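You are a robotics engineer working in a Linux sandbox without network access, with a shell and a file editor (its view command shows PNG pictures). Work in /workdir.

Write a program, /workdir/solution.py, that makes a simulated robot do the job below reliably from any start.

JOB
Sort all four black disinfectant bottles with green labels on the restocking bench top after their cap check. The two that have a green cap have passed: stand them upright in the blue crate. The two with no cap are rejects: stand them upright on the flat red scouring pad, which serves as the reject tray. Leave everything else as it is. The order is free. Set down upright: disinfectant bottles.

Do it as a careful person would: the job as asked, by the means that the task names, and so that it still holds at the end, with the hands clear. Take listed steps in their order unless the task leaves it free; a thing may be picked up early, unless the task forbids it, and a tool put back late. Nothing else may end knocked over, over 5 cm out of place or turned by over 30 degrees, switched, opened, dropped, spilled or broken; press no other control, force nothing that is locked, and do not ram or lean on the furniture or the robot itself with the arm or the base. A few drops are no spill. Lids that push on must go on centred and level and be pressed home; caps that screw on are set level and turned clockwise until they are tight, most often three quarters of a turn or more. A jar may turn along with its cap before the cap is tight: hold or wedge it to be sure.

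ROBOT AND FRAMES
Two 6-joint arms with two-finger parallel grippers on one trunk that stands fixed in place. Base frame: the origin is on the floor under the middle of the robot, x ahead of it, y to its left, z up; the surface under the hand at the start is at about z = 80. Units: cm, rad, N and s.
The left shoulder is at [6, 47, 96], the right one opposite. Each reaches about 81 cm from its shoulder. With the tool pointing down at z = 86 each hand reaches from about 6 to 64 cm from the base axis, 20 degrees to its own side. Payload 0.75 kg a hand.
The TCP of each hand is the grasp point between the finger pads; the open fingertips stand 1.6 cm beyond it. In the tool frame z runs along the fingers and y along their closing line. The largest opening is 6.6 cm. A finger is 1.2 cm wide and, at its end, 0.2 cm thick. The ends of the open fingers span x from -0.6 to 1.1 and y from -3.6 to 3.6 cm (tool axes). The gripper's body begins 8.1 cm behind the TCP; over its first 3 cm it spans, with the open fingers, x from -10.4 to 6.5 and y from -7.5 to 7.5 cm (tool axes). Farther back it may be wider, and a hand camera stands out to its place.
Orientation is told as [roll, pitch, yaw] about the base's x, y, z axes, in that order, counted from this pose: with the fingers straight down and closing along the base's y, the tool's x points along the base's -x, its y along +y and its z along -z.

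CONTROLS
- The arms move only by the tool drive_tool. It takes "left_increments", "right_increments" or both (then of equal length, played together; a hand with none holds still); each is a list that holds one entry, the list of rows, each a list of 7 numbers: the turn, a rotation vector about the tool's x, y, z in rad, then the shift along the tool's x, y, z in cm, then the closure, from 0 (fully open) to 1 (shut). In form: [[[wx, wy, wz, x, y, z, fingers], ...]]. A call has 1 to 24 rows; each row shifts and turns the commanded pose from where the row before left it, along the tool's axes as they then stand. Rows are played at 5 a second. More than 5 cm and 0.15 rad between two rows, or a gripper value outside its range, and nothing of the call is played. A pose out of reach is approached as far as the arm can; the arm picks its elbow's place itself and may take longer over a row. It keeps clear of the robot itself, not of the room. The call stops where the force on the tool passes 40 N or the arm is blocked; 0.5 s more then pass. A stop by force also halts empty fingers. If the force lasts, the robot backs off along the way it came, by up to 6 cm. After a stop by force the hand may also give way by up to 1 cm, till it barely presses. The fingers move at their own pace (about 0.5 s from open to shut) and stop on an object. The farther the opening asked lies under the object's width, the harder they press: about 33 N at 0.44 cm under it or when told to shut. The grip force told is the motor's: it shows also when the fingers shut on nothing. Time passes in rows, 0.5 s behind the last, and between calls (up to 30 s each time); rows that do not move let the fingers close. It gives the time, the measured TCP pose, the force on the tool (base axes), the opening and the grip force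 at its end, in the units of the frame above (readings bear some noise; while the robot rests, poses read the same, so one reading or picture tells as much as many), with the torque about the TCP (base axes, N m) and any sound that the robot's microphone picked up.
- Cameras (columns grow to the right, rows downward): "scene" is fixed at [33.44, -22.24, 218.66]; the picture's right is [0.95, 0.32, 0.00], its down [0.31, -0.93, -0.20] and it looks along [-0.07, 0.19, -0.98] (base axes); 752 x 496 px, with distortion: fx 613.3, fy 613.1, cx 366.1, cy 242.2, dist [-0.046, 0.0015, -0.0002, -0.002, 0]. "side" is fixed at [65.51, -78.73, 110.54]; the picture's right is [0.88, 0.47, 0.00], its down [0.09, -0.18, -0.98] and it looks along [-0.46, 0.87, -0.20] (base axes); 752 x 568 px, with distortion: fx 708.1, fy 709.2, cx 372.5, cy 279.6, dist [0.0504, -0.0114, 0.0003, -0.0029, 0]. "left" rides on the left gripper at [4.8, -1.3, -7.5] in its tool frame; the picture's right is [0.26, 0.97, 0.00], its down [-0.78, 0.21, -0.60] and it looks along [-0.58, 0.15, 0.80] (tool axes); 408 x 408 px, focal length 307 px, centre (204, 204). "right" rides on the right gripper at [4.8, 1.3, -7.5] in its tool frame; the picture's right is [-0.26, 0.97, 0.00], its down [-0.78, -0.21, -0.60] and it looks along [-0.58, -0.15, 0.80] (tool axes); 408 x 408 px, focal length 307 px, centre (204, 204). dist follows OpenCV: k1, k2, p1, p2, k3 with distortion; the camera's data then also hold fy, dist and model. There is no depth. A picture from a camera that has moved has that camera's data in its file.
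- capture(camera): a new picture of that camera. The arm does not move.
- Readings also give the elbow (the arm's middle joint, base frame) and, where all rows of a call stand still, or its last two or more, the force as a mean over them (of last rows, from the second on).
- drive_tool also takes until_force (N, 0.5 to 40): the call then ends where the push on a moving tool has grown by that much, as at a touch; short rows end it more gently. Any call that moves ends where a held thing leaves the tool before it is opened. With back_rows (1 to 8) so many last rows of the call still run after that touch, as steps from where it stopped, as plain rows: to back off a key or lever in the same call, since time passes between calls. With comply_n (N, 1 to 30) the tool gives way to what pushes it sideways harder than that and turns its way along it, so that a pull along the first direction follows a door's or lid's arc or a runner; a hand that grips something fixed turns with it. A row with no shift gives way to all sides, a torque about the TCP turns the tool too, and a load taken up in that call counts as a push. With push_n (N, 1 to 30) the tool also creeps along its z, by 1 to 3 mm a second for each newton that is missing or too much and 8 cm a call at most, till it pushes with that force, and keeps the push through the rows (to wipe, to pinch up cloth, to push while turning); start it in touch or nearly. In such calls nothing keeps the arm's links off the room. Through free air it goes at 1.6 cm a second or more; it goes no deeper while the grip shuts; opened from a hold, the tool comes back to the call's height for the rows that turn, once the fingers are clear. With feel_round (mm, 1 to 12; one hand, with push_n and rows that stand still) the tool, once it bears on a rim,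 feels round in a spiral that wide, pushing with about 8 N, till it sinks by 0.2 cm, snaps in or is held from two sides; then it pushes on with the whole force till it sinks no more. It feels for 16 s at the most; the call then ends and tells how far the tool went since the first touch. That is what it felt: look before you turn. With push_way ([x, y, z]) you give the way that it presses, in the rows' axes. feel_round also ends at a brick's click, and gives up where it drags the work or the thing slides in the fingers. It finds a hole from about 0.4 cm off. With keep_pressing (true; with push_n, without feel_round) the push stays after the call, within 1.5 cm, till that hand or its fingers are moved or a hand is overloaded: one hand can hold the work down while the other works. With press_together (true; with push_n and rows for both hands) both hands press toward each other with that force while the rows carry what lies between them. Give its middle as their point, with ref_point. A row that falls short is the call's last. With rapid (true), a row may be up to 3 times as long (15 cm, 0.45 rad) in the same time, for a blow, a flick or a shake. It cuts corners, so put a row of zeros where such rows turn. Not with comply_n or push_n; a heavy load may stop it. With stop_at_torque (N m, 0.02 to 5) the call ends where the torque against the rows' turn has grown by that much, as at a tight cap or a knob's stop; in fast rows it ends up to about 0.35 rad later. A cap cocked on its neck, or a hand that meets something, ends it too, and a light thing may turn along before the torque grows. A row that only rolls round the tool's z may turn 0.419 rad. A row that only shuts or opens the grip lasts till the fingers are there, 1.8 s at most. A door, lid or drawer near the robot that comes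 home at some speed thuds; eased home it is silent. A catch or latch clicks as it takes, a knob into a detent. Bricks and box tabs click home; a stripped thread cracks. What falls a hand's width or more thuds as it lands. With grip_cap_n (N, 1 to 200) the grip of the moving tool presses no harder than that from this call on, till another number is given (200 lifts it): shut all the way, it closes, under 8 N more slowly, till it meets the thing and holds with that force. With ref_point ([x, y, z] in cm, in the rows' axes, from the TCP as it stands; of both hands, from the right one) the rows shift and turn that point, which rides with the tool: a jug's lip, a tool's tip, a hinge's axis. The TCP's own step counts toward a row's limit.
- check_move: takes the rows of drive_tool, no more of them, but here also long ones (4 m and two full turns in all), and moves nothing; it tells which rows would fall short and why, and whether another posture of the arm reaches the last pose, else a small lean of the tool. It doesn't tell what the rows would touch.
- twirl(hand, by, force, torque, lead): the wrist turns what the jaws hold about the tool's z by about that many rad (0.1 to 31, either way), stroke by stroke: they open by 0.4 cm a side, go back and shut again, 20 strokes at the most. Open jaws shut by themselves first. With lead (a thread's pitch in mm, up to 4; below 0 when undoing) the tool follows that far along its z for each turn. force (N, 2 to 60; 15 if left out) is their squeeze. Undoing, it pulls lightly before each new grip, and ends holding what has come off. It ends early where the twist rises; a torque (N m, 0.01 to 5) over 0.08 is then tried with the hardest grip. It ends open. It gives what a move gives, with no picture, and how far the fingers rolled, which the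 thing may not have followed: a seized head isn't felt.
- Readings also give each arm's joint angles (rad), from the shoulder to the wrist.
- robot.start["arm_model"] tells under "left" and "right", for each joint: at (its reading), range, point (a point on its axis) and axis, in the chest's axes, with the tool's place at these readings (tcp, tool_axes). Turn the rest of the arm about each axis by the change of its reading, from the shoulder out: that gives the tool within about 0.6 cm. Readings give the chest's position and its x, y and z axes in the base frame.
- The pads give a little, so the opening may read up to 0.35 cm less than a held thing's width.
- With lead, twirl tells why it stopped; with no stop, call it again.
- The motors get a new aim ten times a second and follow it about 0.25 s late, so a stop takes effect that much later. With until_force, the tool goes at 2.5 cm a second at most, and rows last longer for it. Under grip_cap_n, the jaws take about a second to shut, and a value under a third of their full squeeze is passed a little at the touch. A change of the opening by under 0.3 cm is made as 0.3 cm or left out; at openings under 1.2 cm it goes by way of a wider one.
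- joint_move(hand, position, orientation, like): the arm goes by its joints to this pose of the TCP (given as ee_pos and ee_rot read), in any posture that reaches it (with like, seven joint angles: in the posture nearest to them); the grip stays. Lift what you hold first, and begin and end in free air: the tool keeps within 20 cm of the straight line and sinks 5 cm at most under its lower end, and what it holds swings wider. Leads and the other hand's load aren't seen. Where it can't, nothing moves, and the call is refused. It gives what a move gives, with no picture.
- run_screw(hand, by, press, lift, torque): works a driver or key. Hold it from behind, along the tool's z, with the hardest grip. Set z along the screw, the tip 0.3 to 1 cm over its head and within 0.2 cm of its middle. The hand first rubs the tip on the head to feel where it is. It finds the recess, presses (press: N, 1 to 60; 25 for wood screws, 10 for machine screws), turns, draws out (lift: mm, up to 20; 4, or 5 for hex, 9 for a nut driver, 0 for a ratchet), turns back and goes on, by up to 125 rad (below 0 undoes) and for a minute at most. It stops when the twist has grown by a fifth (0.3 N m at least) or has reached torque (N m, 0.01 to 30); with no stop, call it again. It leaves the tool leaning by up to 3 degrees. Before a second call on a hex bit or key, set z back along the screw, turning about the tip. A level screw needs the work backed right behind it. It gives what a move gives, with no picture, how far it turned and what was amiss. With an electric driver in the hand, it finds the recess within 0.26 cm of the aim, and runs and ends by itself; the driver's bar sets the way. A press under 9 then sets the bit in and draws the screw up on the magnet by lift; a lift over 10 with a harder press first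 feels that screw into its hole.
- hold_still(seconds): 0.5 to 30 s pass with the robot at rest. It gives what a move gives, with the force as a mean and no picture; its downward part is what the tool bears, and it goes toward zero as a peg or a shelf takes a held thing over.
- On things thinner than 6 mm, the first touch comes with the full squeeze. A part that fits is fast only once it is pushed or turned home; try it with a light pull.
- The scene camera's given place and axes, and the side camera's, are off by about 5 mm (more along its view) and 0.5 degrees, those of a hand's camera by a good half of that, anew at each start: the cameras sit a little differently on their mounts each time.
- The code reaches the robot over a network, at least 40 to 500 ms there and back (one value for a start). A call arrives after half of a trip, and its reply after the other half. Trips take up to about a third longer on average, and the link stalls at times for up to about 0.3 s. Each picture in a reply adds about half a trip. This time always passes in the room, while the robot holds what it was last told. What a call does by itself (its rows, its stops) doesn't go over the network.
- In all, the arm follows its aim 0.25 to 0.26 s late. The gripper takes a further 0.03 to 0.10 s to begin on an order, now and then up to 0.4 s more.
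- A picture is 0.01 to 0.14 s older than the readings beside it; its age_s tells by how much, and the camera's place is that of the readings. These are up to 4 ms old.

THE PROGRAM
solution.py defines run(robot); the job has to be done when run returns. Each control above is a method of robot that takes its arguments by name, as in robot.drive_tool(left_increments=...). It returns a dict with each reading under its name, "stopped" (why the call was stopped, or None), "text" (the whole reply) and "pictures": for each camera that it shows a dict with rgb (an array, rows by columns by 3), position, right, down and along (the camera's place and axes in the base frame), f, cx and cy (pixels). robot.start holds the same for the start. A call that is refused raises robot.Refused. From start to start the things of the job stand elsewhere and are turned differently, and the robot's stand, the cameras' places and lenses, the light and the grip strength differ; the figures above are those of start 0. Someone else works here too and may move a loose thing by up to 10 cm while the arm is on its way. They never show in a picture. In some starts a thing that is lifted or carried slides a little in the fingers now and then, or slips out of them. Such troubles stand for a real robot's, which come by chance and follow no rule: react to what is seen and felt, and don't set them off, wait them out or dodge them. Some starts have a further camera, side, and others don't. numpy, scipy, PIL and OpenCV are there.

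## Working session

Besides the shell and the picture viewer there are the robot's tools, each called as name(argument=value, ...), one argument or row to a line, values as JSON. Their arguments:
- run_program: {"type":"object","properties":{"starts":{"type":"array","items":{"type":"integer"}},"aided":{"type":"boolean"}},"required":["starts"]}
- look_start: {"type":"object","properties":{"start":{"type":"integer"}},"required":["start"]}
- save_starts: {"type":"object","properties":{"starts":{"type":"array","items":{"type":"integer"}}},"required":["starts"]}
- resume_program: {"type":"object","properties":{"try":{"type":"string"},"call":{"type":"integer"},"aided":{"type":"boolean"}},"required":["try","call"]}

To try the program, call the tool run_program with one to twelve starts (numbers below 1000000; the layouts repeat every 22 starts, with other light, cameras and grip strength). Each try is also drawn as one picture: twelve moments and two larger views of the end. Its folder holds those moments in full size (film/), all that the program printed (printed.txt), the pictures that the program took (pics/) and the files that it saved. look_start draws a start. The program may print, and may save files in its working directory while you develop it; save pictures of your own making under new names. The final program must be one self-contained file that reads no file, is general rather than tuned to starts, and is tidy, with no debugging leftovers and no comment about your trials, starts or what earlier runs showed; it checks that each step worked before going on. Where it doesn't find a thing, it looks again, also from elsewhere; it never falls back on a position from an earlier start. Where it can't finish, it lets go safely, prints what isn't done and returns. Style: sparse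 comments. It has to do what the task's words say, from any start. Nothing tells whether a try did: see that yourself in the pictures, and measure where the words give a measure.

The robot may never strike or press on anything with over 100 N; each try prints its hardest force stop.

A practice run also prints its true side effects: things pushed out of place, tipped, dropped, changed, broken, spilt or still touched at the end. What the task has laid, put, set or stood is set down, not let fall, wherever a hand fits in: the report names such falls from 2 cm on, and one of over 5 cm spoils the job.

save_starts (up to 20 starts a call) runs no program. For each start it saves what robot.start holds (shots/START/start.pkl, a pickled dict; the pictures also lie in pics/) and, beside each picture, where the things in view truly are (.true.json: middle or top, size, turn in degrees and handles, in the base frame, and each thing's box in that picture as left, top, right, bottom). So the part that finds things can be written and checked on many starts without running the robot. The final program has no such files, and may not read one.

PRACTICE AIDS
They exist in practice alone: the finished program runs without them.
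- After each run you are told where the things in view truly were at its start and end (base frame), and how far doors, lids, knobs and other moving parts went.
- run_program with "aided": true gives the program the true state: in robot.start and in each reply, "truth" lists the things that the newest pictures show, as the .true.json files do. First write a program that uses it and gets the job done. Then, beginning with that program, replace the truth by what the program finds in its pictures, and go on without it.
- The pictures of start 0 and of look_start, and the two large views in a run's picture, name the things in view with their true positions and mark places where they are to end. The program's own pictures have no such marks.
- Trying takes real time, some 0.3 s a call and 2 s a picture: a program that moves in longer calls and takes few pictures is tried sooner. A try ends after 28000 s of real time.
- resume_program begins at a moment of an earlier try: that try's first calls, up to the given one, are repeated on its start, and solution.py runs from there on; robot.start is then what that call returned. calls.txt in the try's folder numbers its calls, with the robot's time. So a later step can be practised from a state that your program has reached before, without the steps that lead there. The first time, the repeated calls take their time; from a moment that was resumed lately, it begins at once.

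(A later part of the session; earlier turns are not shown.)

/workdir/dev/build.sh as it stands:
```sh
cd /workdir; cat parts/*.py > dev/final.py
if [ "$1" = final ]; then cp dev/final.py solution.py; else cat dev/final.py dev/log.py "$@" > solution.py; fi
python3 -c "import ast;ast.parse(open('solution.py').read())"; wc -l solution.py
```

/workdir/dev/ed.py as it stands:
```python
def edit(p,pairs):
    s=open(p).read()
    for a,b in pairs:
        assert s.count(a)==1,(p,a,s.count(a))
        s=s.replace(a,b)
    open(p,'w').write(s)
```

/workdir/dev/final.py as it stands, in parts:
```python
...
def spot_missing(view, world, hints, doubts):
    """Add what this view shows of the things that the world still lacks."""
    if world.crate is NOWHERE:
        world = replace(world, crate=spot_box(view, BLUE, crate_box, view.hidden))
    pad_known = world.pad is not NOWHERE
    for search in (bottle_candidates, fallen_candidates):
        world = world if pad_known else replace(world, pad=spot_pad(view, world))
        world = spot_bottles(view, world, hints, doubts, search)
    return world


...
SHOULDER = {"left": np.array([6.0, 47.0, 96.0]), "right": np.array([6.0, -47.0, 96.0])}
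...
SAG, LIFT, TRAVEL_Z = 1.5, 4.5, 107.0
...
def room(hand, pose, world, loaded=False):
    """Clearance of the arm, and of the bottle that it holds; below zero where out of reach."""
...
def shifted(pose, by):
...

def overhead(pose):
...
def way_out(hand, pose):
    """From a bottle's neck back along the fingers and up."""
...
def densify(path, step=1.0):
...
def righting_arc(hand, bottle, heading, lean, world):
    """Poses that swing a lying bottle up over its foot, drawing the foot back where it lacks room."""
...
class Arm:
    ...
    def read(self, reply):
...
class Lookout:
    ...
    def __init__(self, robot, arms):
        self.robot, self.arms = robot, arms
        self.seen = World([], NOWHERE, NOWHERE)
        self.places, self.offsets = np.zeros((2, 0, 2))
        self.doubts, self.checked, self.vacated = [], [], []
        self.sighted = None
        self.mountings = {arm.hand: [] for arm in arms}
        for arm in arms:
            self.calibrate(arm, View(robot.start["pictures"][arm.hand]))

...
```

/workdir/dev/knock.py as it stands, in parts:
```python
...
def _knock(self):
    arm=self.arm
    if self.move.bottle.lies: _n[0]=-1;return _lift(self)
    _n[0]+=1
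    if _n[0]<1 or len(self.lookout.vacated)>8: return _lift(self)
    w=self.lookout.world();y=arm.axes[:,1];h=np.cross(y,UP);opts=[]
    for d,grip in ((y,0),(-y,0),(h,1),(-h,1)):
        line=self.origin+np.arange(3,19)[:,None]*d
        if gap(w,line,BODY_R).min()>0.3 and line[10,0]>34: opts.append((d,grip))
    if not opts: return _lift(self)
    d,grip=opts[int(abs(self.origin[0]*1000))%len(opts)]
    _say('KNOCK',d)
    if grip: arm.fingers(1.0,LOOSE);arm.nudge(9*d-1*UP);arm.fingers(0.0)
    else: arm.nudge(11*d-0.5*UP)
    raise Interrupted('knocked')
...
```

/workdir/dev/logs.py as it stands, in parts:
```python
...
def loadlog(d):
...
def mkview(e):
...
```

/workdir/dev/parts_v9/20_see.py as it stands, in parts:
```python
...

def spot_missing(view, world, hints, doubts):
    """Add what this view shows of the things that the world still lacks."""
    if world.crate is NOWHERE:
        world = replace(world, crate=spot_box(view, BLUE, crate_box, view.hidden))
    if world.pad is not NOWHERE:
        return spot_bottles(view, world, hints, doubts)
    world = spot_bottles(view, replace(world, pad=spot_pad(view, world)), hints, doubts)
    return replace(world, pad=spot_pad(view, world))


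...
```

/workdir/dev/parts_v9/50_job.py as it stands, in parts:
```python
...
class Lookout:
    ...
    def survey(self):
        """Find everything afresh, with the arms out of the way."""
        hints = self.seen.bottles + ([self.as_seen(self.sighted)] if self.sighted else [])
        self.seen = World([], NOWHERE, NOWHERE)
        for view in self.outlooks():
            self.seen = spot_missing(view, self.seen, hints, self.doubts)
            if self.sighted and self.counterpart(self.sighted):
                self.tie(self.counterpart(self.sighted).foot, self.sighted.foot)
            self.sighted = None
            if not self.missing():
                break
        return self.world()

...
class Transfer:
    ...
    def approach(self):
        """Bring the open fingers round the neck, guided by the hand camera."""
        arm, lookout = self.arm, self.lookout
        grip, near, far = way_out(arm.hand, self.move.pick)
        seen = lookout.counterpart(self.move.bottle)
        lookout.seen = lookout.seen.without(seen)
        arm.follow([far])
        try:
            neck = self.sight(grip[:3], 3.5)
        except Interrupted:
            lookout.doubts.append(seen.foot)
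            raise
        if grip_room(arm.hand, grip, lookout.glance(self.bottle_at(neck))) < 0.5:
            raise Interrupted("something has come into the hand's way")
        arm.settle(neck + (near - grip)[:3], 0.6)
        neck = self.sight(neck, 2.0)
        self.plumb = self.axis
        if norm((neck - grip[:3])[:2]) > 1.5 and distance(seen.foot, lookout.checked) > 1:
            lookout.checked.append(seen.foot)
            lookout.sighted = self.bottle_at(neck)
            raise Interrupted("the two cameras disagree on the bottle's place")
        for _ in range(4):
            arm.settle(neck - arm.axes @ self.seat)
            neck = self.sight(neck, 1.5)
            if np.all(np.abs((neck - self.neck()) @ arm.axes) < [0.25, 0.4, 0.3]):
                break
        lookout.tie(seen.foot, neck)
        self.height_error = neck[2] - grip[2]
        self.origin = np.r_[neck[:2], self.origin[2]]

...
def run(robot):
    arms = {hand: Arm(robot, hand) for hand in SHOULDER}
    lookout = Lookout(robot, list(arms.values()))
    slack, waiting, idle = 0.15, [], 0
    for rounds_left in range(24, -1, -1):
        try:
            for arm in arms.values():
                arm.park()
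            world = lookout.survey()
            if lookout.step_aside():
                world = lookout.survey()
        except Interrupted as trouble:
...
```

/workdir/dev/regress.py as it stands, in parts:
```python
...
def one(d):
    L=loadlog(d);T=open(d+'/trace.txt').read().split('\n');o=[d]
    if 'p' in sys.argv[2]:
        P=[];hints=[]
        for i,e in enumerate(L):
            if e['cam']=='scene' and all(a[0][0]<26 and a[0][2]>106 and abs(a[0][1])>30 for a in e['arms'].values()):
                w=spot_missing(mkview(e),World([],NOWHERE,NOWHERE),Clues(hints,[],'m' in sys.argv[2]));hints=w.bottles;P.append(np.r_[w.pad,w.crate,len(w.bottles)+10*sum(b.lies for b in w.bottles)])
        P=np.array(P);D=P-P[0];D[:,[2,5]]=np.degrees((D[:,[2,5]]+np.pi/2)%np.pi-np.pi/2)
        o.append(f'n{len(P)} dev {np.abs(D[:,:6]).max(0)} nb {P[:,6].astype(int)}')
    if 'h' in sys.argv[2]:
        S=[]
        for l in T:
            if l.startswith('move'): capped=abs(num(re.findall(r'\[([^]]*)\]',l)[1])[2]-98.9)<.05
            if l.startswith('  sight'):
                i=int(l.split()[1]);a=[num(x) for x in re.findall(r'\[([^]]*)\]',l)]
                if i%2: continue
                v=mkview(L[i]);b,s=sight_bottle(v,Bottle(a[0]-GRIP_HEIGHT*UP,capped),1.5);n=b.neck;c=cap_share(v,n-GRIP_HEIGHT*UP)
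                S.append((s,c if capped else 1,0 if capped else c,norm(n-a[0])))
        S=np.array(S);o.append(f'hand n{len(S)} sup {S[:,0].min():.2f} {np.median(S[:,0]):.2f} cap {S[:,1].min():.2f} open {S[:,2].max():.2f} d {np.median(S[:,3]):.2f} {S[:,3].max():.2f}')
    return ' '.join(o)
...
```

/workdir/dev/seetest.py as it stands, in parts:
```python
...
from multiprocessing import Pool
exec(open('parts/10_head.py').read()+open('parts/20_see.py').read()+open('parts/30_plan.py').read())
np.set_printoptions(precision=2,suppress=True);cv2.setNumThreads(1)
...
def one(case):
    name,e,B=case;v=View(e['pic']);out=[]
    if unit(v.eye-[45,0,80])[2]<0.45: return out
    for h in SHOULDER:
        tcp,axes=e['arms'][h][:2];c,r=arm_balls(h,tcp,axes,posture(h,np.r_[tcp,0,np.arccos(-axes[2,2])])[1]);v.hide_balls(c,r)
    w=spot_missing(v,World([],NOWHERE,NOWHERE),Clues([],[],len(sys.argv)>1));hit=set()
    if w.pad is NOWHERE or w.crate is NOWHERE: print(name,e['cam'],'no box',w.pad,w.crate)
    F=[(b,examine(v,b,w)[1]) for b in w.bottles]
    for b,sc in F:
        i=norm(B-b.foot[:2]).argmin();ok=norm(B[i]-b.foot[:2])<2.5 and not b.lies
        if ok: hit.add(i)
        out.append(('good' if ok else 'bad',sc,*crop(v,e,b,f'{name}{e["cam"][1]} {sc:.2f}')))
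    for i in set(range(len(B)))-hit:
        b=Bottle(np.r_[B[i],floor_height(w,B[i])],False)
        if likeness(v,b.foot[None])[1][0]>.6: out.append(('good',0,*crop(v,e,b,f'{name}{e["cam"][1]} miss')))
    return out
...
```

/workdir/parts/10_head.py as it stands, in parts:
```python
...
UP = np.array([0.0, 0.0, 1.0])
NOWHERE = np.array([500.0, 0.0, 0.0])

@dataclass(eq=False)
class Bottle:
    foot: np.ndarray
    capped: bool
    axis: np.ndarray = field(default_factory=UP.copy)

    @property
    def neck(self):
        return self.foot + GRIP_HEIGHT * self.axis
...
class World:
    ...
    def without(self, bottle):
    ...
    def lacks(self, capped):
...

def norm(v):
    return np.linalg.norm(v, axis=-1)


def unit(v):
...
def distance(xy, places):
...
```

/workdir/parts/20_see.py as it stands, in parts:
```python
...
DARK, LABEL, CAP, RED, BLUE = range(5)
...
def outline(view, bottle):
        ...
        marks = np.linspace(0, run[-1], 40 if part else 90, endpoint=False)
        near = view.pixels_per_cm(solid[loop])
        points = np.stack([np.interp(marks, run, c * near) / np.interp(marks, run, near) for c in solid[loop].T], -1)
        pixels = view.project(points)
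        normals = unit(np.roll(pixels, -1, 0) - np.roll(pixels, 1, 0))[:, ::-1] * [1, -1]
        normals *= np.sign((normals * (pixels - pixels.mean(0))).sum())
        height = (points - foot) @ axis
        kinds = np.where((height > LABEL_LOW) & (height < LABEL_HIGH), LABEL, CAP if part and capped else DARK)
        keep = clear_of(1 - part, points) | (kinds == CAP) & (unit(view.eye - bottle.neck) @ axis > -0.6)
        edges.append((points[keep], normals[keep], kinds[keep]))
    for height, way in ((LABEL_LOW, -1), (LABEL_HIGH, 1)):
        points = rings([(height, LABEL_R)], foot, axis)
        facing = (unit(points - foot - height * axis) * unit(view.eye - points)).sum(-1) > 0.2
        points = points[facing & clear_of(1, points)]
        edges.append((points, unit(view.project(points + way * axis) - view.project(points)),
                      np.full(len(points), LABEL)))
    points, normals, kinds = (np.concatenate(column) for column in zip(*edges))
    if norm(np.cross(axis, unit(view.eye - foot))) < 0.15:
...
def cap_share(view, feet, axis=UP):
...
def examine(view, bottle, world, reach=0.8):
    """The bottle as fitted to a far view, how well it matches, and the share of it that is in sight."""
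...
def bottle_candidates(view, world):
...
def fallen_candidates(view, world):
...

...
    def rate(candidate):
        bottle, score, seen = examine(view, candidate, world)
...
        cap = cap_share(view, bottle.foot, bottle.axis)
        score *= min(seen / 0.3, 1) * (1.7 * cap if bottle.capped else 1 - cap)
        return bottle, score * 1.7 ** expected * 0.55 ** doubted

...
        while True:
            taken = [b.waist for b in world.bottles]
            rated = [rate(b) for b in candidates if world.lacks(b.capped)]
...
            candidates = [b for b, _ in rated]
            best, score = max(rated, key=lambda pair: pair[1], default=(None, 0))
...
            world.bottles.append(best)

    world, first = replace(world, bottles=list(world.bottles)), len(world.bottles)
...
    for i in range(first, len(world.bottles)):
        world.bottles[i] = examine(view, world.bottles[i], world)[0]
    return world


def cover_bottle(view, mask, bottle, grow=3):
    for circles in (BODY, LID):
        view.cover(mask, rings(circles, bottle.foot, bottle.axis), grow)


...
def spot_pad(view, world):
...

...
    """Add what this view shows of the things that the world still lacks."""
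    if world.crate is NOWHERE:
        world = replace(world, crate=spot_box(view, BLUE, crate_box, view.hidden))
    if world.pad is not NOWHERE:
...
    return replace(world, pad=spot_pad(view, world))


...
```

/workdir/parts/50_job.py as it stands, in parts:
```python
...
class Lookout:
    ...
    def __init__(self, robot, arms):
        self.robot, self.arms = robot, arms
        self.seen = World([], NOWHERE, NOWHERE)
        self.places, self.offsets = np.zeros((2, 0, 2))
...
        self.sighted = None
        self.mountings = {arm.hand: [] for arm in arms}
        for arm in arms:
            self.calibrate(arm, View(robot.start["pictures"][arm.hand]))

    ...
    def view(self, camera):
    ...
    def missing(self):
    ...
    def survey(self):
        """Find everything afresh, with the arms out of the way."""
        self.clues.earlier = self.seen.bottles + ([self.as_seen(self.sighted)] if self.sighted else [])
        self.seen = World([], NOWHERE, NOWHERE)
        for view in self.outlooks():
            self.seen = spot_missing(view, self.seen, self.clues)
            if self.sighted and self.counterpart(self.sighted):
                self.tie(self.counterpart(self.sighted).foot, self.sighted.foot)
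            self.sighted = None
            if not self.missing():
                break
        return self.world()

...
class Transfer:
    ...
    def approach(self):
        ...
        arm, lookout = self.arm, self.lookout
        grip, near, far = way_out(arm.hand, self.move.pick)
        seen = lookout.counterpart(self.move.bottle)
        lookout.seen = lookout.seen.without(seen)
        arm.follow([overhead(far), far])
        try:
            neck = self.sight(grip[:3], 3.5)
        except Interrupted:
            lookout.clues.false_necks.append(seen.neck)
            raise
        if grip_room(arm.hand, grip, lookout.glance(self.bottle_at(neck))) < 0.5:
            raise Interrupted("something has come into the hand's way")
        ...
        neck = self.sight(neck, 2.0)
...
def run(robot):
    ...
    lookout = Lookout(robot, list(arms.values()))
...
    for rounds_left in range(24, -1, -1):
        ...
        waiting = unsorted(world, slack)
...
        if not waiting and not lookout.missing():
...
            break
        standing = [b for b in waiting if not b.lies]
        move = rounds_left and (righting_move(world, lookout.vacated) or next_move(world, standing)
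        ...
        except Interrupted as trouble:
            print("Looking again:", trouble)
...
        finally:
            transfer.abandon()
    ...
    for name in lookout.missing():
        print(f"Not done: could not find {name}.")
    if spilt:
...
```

```bash
cd /workdir && python3 - <<'E'
import sys;sys.path.insert(0,'dev')
from ed import edit
s=open('parts/20_see.py').read()
a=s.index('def spot_bottles');b=s.index('def cover_bottle')
s=s[:a]+'''def spot_bottles(view, world, clues):
    """Add the bottles that the world lacks."""
    def rate(candidate):
        bottle, score, seen = examine(view, candidate, world)
        expected = any(norm(b.neck - bottle.neck) < 2 for b in clues.earlier if b.capped == bottle.capped)
        doubted = sum(norm(neck - bottle.neck) < 2 for neck in clues.false_necks)
        cap = cap_share(view, bottle.foot, bottle.axis)
        score *= min(seen / 0.3, 1) * (1.7 * cap if bottle.capped else 1 - cap)
        return bottle, score * 1.7 ** expected * 0.55 ** doubted

    def admit(candidates, enough):
        while True:
            taken = [b.waist for b in world.bottles]
            rated = [rate(b) for b in candidates if world.lacks(b.capped)]
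            rated = [(b, score) for b, score in rated if distance(b.waist, taken) > 5.3]
            candidates = [b for b, _ in rated]
            best, score = max(rated, key=lambda pair: pair[1], default=(None, 0))
            if score < enough:
                return candidates
            world.bottles.append(best)

    world, first = replace(world, bottles=list(world.bottles)), len(world.bottles)
    unsure = admit(clues.earlier + bottle_candidates(view, world), 0.7)
    if clues.mishap and len(world.bottles) < 4:
        unsure += fallen_candidates(view, world)
    admit(unsure, 0.3)
    for i in range(first, len(world.bottles)):
        world.bottles[i] = examine(view, world.bottles[i], world)[0]
    return world


'''+s[b:]
open('parts/20_see.py','w').write(s)
edit('parts/20_see.py',[
("def spot_missing(view, world, hints, doubts):","def spot_missing(view, world, clues):"),
('''    pad_known = world.pad is not NOWHERE
    for search in (bottle_candidates, fallen_candidates):
        world = world if pad_known else replace(world, pad=spot_pad(view, world))
        world = spot_bottles(view, world, hints, doubts, search)
    return world
''','''    if world.pad is not NOWHERE:
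        return spot_bottles(view, world, clues)
    world = spot_bottles(view, replace(world, pad=spot_pad(view, world)), clues)
    return replace(world, pad=spot_pad(view, world))
'''),
("| (kinds == CAP)\n","| (kinds == CAP) & (unit(view.eye - bottle.neck) @ axis > -0.6)\n"),
])
edit('parts/10_head.py',[('''def norm(v):''','''@dataclass
class Clues:
    earlier: list  # bottles seen before
    false_necks: list  # places at which the hand camera found no bottle
    mishap: bool = False  # a bottle may have fallen


def norm(v):''')])
edit('parts/50_job.py',[
("self.doubts, self.checked, self.vacated = [], [], []","self.clues, self.checked, self.vacated = Clues([], []), [], []"),
("        hints = self.seen.bottles","        self.clues.earlier = self.seen.bottles"),
("self.seen, hints, self.doubts)","self.seen, self.clues)"),
("lookout.doubts.append","lookout.clues.false_necks.append"),
("slack, waiting, idle = 0.15, [], 0","slack, waiting, idle, spilt = 0.15, [], 0, False"),
('''        if not waiting and not lookout.missing():
            print("Done: the capped bottles stand in the crate and the open ones on the pad.")
            return
''','''        spilt |= any(b.lies and not b.capped for b in waiting)
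        if not waiting and not lookout.missing():
            print("The capped bottles stand in the crate and the open ones on the pad.")
            break
'''),
('''            print("Looking again:", trouble)
''','''            print("Looking again:", trouble)
            lookout.clues.mishap = True
'''),
('''        print(f"Not done: could not find {name}.")
''','''        print(f"Not done: could not find {name}.")
    if spilt:
        print("Not done: an open bottle fell over, and what it spilt has not been wiped up.")
'''),
])
edit('dev/seetest.py',[("NOWHERE),[],[])","NOWHERE),Clues([],[],len(sys.argv)>1))")])
edit('dev/regress.py',[("NOWHERE),hints,[])","NOWHERE),Clues(hints,[],'m' in sys.argv[2]))"),("len(w.bottles)])","len(w.bottles)+10*sum(b.lies for b in w.bottles)])")])
E
cat > dev/t1.py <<'E'
import sys;sys.path.insert(0,'dev')
from logs import *
L=loadlog(sys.argv[1]);c=Clues([],[]);last=None
for i,e in enumerate(L):
    if e['cam']=='scene' and all(a[0][0]<26 and a[0][2]>106 and abs(a[0][1])>30 for a in e['arms'].values()):
        v=mkview(e);w=spot_missing(v,World([],NOWHERE,NOWHERE),c);c=Clues(w.bottles,[],True)
        s=sorted(f"{'C' if b.capped else 'o'}{(b.foot+9.3*b.axis)[:2].round()}{'L%d'%np.degrees(np.arctan2(b.axis[1],b.axis[0])) if b.lies else ''} {examine(v,b,w)[1]:.1f}" for b in w.bottles)
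        if s!=last: print(i,*s)
        last=s
E
python3 dev/t1.py runs/017_start0; python3 dev/seetest.py m
```

```text
0 C[27. 32.] 0.7 C[30.  2.] 0.7 o[ 32. -29.] 0.8 o[30. -7.] 0.6
5 C[28. 32.] 0.7 C[30.  2.] 0.7 o[ 40. -38.]L-50 0.7 o[30. -7.] 0.6
10 C[27. 32.] 0.7 C[30.  2.] 0.6 o[ 39. -21.]L-20 0.9 o[ 40. -38.]L-50 0.8
12 C[27. 32.] 0.7 C[30.  2.] 0.7 o[ 39. -21.]L-21 0.9 o[ 40. -38.]L-50 0.8
14 C[27. 32.] 0.7 C[30.  2.] 0.6 o[ 39. -21.]L-21 0.9 o[ 40. -38.]L-50 0.8
16 C[27. 32.] 0.7 C[30.  2.] 0.7 o[ 39. -21.]L-21 0.9 o[ 40. -38.]L-50 0.8
27 C[27. 32.] 0.7 C[30.  2.] 0.6 o[ 28. -14.] 0.7 o[ 40. -38.]L-50 0.8
32 C[27. 32.] 0.7 C[30.  2.] 0.7 o[ 28. -14.] 0.7 o[ 40. -38.]L-50 0.8
37 C[27. 32.] 0.7 C[30.  2.] 0.7 o[ 29. -14.] 0.6 o[ 40. -38.]L-50 0.8
42 C[28. 32.] 0.7 C[30.  2.] 0.6 o[ 37. -20.] 0.8 o[ 40. -38.]L-50 0.8
47 C[27. 32.] 0.7 C[30.  2.] 0.7 o[ 40. -38.]L-50 0.8 o[ 44. -12.]L46 0.7
49 C[27. 32.] 0.7 C[30.  2.] 0.6 o[ 40. -38.]L-50 0.8 o[ 44. -12.]L46 0.7
53 C[27. 32.] 0.7 C[30.  2.] 0.7 o[ 40. -38.]L-50 0.8 o[ 44. -12.]L46 0.7
58 C[30.  2.] 0.7 C[35. 42.]L52 0.9 o[ 40. -38.]L-50 0.8 o[ 44. -12.]L46 0.7
63 C[ 33. -10.]L-84 0.7 C[35. 42.]L52 0.9 o[ 40. -38.]L-50 0.8 o[ 44. -18.]L132 0.7
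64 C[ 33. -10.]L-84 0.7 C[35. 42.]L53 0.9 o[ 40. -38.]L-50 0.8 o[ 44. -18.]L132 0.7
735 [0.35 0.4  0.43 0.45 0.53 0.63] 6 [0.84 0.53 0.45 0.41 0.34 0.32] 165.94349241256714
```

```bash
cd /workdir && python3 - <<'E'
import sys;sys.path.insert(0,'dev')
from ed import edit
edit('dev/knock.py',[("len(self.lookout.vacated)>8","len(self.lookout.vacated)>4"),("line[10,0]>34","line[10,0]>30")])
open('dev/knock.py','a').write('''_un=unsorted
def unsorted(w,s): return [b for b in _un(w,s) if b.capped]
''')
E
sh dev/build.sh dev/knock.py
```

```text
1299 solution.py
```

run_program(
  starts=[3,16,19,10],
  aided=true,
)

```text
start 3: the program ran to its end; ended at 109 s after 76 calls; force stops 0; side effects: none; picture: runs/018_start3/film.png
truly, at the start (base frame, cm): pine disinfectant bottle middle [30.6, 27.3, 89.3], turned 108.0 degrees; crate top [54.4, 27.0, 81.2], turned 82.0 degrees; pine disinfectant bottle middle [27.8, 16.3, 89.3], turned 13.0 degrees; pine disinfectant bottle middle [33.9, 0.3, 89.3], turned -94.0 degrees; scouring pad middle [63.4, -7.3, 80.5], turned -169.0 degrees; pine disinfectant bottle middle [31.6, -24.9, 89.3], turned -100.0 degrees; pine disinfectant cap middle [30.6, 27.3, 97.9], turned 108.0 degrees; pine disinfectant cap middle [27.8, 16.3, 97.9], turned 13.0 degrees; plastic crate middle [54.4, 27.0, 86.0], turned 82.0 degrees
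truly, at the end (base frame, cm): pine disinfectant bottle middle [55.7, 31.1, 90.5], turned 128.0 degrees; crate top [54.4, 27.0, 81.2], turned 82.0 degrees; pine disinfectant bottle middle [53.6, 21.4, 90.5], turned 38.0 degrees; pine disinfectant bottle middle [33.9, 0.3, 89.3], turned -94.0 degrees; scouring pad middle [63.4, -7.3, 80.5], turned -169.0 degrees; pine disinfectant bottle middle [31.6, -24.9, 89.3], turned -100.0 degrees; bathroom cleaner cap middle [55.0, -60.0, 104.0], turned -95.0 degrees; pine disinfectant cap middle [55.7, 31.1, 99.1], turned 128.0 degrees; pine disinfectant cap middle [53.6, 21.4, 99.1], turned 38.0 degrees; bathroom cleaner bottle middle [55.0, -60.0, 92.1], turned -95.0 degrees; toilet cleaner cap middle [56.4, -72.2, 101.1], turned -85.0 degrees; plastic crate middle [54.4, 27.0, 86.0], turned 82.0 degrees
truly, parts that move: floor soap pump slides from 0 (shut) to 30 (open) mm: -0 at the start, -0 to -0 on the way, -0 at the end
The capped bottles stand in the crate and the open ones on the pad.

start 16: the program ran to its end; ended at 71 s after 39 calls; force stops 0; side effects: pine tipped; pine tipped; picture: runs/018_start16/film.png
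truly, at the start (base frame, cm): pine disinfectant bottle middle [44.0, 5.4, 89.3], turned 13.0 degrees; crate top [59.2, 29.9, 81.2], turned 157.0 degrees; pine disinfectant bottle middle [29.2, -9.5, 89.3], turned 176.0 degrees; pine disinfectant bottle middle [38.0, -14.3, 89.3], turned 57.0 degrees; scouring pad middle [54.7, -7.2, 80.5], turned 9.0 degrees; pine disinfectant bottle middle [40.0, -27.9, 89.3], turned 16.0 degrees; pine disinfectant cap middle [29.2, -9.5, 97.9], turned 176.0 degrees; pine disinfectant cap middle [44.0, 5.4, 97.9], turned 13.0 degrees
truly, at the end (base frame, cm): pine disinfectant bottle middle [63.5, 9.2, 83.0], turned 56.0 degrees; crate top [59.2, 29.9, 81.2], turned 157.0 degrees; pine disinfectant bottle middle [40.0, -5.4, 83.0], turned 98.0 degrees; pine disinfectant bottle middle [38.0, -14.3, 89.3], turned 56.0 degrees; scouring pad middle [55.0, -7.4, 80.5], turned 9.0 degrees; pine disinfectant bottle middle [40.0, -27.9, 89.3], turned 16.0 degrees; bathroom cleaner cap middle [55.0, -60.0, 104.0], turned -95.0 degrees; bathroom cleaner bottle middle [55.0, -60.0, 92.1], turned -95.0 degrees; toilet cleaner cap middle [56.4, -72.2, 101.1], turned -85.0 degrees
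truly, parts that move: kitchen scale tare button slides from 0 (shut) to 2 (open) mm: -0 at the start, -0 to -0 on the way, -0 at the end; floor soap pump slides from 0 (shut) to 30 (open) mm: -0 at the start, -0 to -0 on the way, -0 at the end
Looking again: left hand out of reach, approached as far as the arm can
Looking again: knocked
Not done: the capped bottle at [55.8 14.6] is not in the crate.
Not done: the capped bottle at [31.1 -7.1] is not in the crate.

start 19: the program ran to its end; ended at 202 s after 132 calls; force stops 0; side effects: none; picture: runs/018_start19/film.png
truly, at the start (base frame, cm): pine disinfectant bottle middle [39.1, 26.3, 89.3], turned -159.0 degrees; crate top [62.0, 32.9, 81.2], turned -93.0 degrees; pine disinfectant bottle middle [43.4, 5.0, 89.3], turned -48.0 degrees; pine disinfectant bottle middle [41.8, -4.9, 89.3], turned 148.0 degrees; scouring pad middle [58.9, -17.6, 80.5], turned 136.0 degrees; pine disinfectant bottle middle [45.0, -24.3, 89.3], turned -83.0 degrees; pine disinfectant cap middle [39.1, 26.3, 97.9], turned -159.0 degrees; pine disinfectant cap middle [43.4, 5.0, 97.9], turned -48.0 degrees; plastic crate middle [62.0, 32.9, 86.0], turned -93.0 degrees
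truly, at the end (base frame, cm): pine disinfectant bottle middle [62.3, 37.8, 90.5], turned -136.0 degrees; crate top [62.0, 32.9, 81.2], turned -93.0 degrees; pine disinfectant bottle middle [56.9, 27.5, 90.5], turned 4.0 degrees; pine disinfectant bottle middle [41.8, -4.9, 89.3], turned 148.0 degrees; scouring pad middle [58.9, -17.6, 80.5], turned 136.0 degrees; pine disinfectant bottle middle [45.0, -24.3, 89.3], turned -83.0 degrees; pine disinfectant cap middle [56.9, 27.5, 99.1], turned 4.0 degrees; pine disinfectant cap middle [62.3, 37.8, 99.1], turned -136.0 degrees; bathroom cleaner cap middle [65.0, -60.0, 104.0], turned -95.0 degrees
Looking again: knocked
The capped bottles stand in the crate and the open ones on the pad.

start 10: the program ran to its end; ended at 119 s after 69 calls; force stops 0; side effects: pine tipped; picture: runs/018_start10/film.png
truly, at the start (base frame, cm): pine disinfectant bottle middle [32.8, 10.2, 89.3], turned -45.0 degrees; crate top [57.9, 7.3, 81.2], turned 91.0 degrees; pine disinfectant bottle middle [39.5, -2.2, 89.3], turned -75.0 degrees; pine disinfectant bottle middle [34.8, -19.3, 89.3], turned -104.0 degrees; scouring pad middle [61.8, -37.1, 80.5], turned -82.0 degrees; pine disinfectant bottle middle [49.9, -25.4, 89.3], turned -179.0 degrees; pine disinfectant cap middle [32.8, 10.2, 97.9], turned -45.0 degrees; pine disinfectant cap middle [39.5, -2.2, 97.9], turned -75.0 degrees; plastic crate middle [57.9, 7.3, 86.0], turned 91.0 degrees; bathroom cleaner cap middle [60.0, -65.0, 104.0], turned -95.0 degrees; bathroom cleaner bottle middle [60.0, -65.0, 92.1], turned -95.0 degrees
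truly, at the end (base frame, cm): pine disinfectant bottle middle [52.2, 15.6, 90.5], turned -26.0 degrees; crate top [57.9, 7.3, 81.2], turned 91.0 degrees; pine disinfectant bottle middle [33.9, 8.5, 83.0], turned -154.0 degrees; pine disinfectant bottle middle [34.8, -19.3, 89.3], turned -104.0 degrees; scouring pad middle [61.8, -37.1, 80.5], turned -82.0 degrees; pine disinfectant bottle middle [49.9, -25.4, 89.3], turned -179.0 degrees; bathroom cleaner cap middle [60.0, -65.0, 104.0], turned -95.0 degrees; pine disinfectant cap middle [29.8, 16.1, 82.9], turned -154.0 degrees; pine disinfectant cap middle [52.2, 15.6, 99.1], turned -26.0 degrees
Looking again: knocked
Not done: the capped bottle at [38.3  0.2] is not in the crate.
```

```bash
cd /workdir && grep -A22 KNOCK runs/018_start19/trace.txt | grep -v glance | sed 's/  */ /g; s/pad\[.*//' | cut -c1-130 | head -16; cat > dev/t3.py <<'E'
import sys;sys.path.insert(0,'dev')
from logs import *
for d in sys.argv[1:]:
    L=loadlog(d);e=[e for e in L if e['cam']=='scene'][-1]
    w=spot_missing(mkview(e),World([],NOWHERE,NOWHERE),Clues([],[],True))
    for b in w.bottles:
        if b.lies:
            print(d,b.foot,b.neck);rest=w.without(b)
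            for hand,way in product(SHOULDER,(-1,1)):
                o=[]
                for lean in np.radians([-15,0,15,30,40]):
                    arc=righting_arc(hand,b,np.arctan2(way*b.axis[1],way*b.axis[0]),lean,rest);away=way_out(hand,arc[0])
                    o.append([room(hand,densify(p),rest).min() for p in ([overhead(away[2]),*away[::-1]],[*arc,shifted(arc[-1],LIFT*UP)])])
                print(hand,way,arc[[0,-1],3],np.round(o,1).tolist())
E
python3 dev/t3.py runs/018_start16 runs/018_start10
```

```text
KNOCK [-0.66 0.75 -0. ]
survey C[39.3 26.9 80. ] o[ 45.3 -23.6 80. ] o[42.1 -4.5 80. ] C[42.4 8.3 83.1]LIES133 
move left [39.11 26.28 97.7 0. 0.35] [62.28 38.24 98.9 0. 0.35]
 sight 6 [39.35 25.73 97.57] moved [ 0.24 -0.55 -0.13] tool [-2.38 -0.41 9.6 ] axis [-1.7 0.9] w 6.6
 sight 8 [39.23 25.91 97.63] moved [-0.12 0.17 0.07] tool [-0.76 0.1 4.24] axis [-1.5 0.9] w 6.6
 sight 9 [39.03 26.1 97.86] moved [-0.2 0.19 0.23] tool [-0.19 0.04 0.19] axis [-2.1 1. ] w 6.6
 sight 10 [39.07 26.05 97.78] moved [ 0.04 -0.05 -0.08] tool [-0.43 -0.02 0.72] axis [-1.6 0.6] w 6.6
 tie [39.32 26.91 80. ] [-0.25 -0.86]
 sight 11 [ 38.88 26.2 101.32] moved [ 0.02 -0. -0.12] tool [-0.34 0.01 0.69] axis [-1. 0.4] w 3.38
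 carried [ 38.97 26.13 102.2 ] neck [ 38.88 26.2 101.32] F [ 2.1 -1.9 -14.2]
 sight 13 [ 44.31 31.8 114.58] moved [ 0.29 -0.15 -0.32] tool [-0.54 -0.02 1.1 ] axis [-1.4 -0.4] w 3.38
 carried [ 44. 32. 114.2] neck [ 44.31 31.8 114.58] F [-16. 4.4 -16.5]
 sight 14 [ 55.75 36.19 115.08] moved [-0.31 0.1 0.35] tool [-0.34 0.01 0.66] axis [-1.9 -0.3] w 3.38
 carried [ 56. 36. 114.2] neck [ 55.75 36.19 115.08] F [-25.2 5. -23.7]
 sight 15 [ 62.1 38.13 104.3 ] moved [-0.1 -0. 0.06] tool [-0.26 -0.01 0.58] axis [-0.7 -0.9] w 3.38
 carried [ 62.25 38.11 103.4 ] neck [ 62.1 38.13 104.3 ] F [ 2.8 -0.5 4.3]
runs/018_start16 [55.68 14.13 83.1 ] [70.19  3.98 83.1 ]
left -1 [3.12 3.12] [[-1.0, -1.0], [-1.0, -1.0], [-1.0, -1.0], [-1.0, -1.0], [-1.0, -1.0]]
left 1 [-0.02 -0.02] [[-1.0, -1.0], [-1.0, -1.0], [-1.0, -1.0], [-1.0, -1.0], [-1.0, -1.0]]
right -1 [1.86 1.72] [[-1.0, -1.0], [-1.0, -1.0], [-1.0, -1.0], [-1.0, -1.0], [-1.0, -1.0]]
right 1 [-1.28 -1.42] [[-1.0, -1.0], [-1.0, -1.0], [-1.0, -1.0], [-1.0, -1.0], [-1.0, -1.0]]
runs/018_start10 [38.84  0.61 83.1 ] [30.67 16.32 83.1 ]
left -1 [-0.2  -0.13] [[5.7, -1.0], [6.9, -1.0], [8.0, -1.0], [-1.0, -1.0], [-1.0, -1.0]]
left 1 [2.94 3.01] [[8.0, -1.0], [6.9, -1.0], [5.6, -1.0], [-1.0, -1.0], [-1.0, -1.0]]
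right -1 [-2.29 -2.01] [[-1.0, -1.0], [-1.0, -1.0], [-1.0, -1.0], [-1.0, -1.0], [-1.0, -1.0]]
right 1 [0.85 1.13] [[-1.0, -1.0], [-1.0, -1.0], [-1.0, -1.0], [-1.0, -1.0], [-1.0, -1.0]]
```

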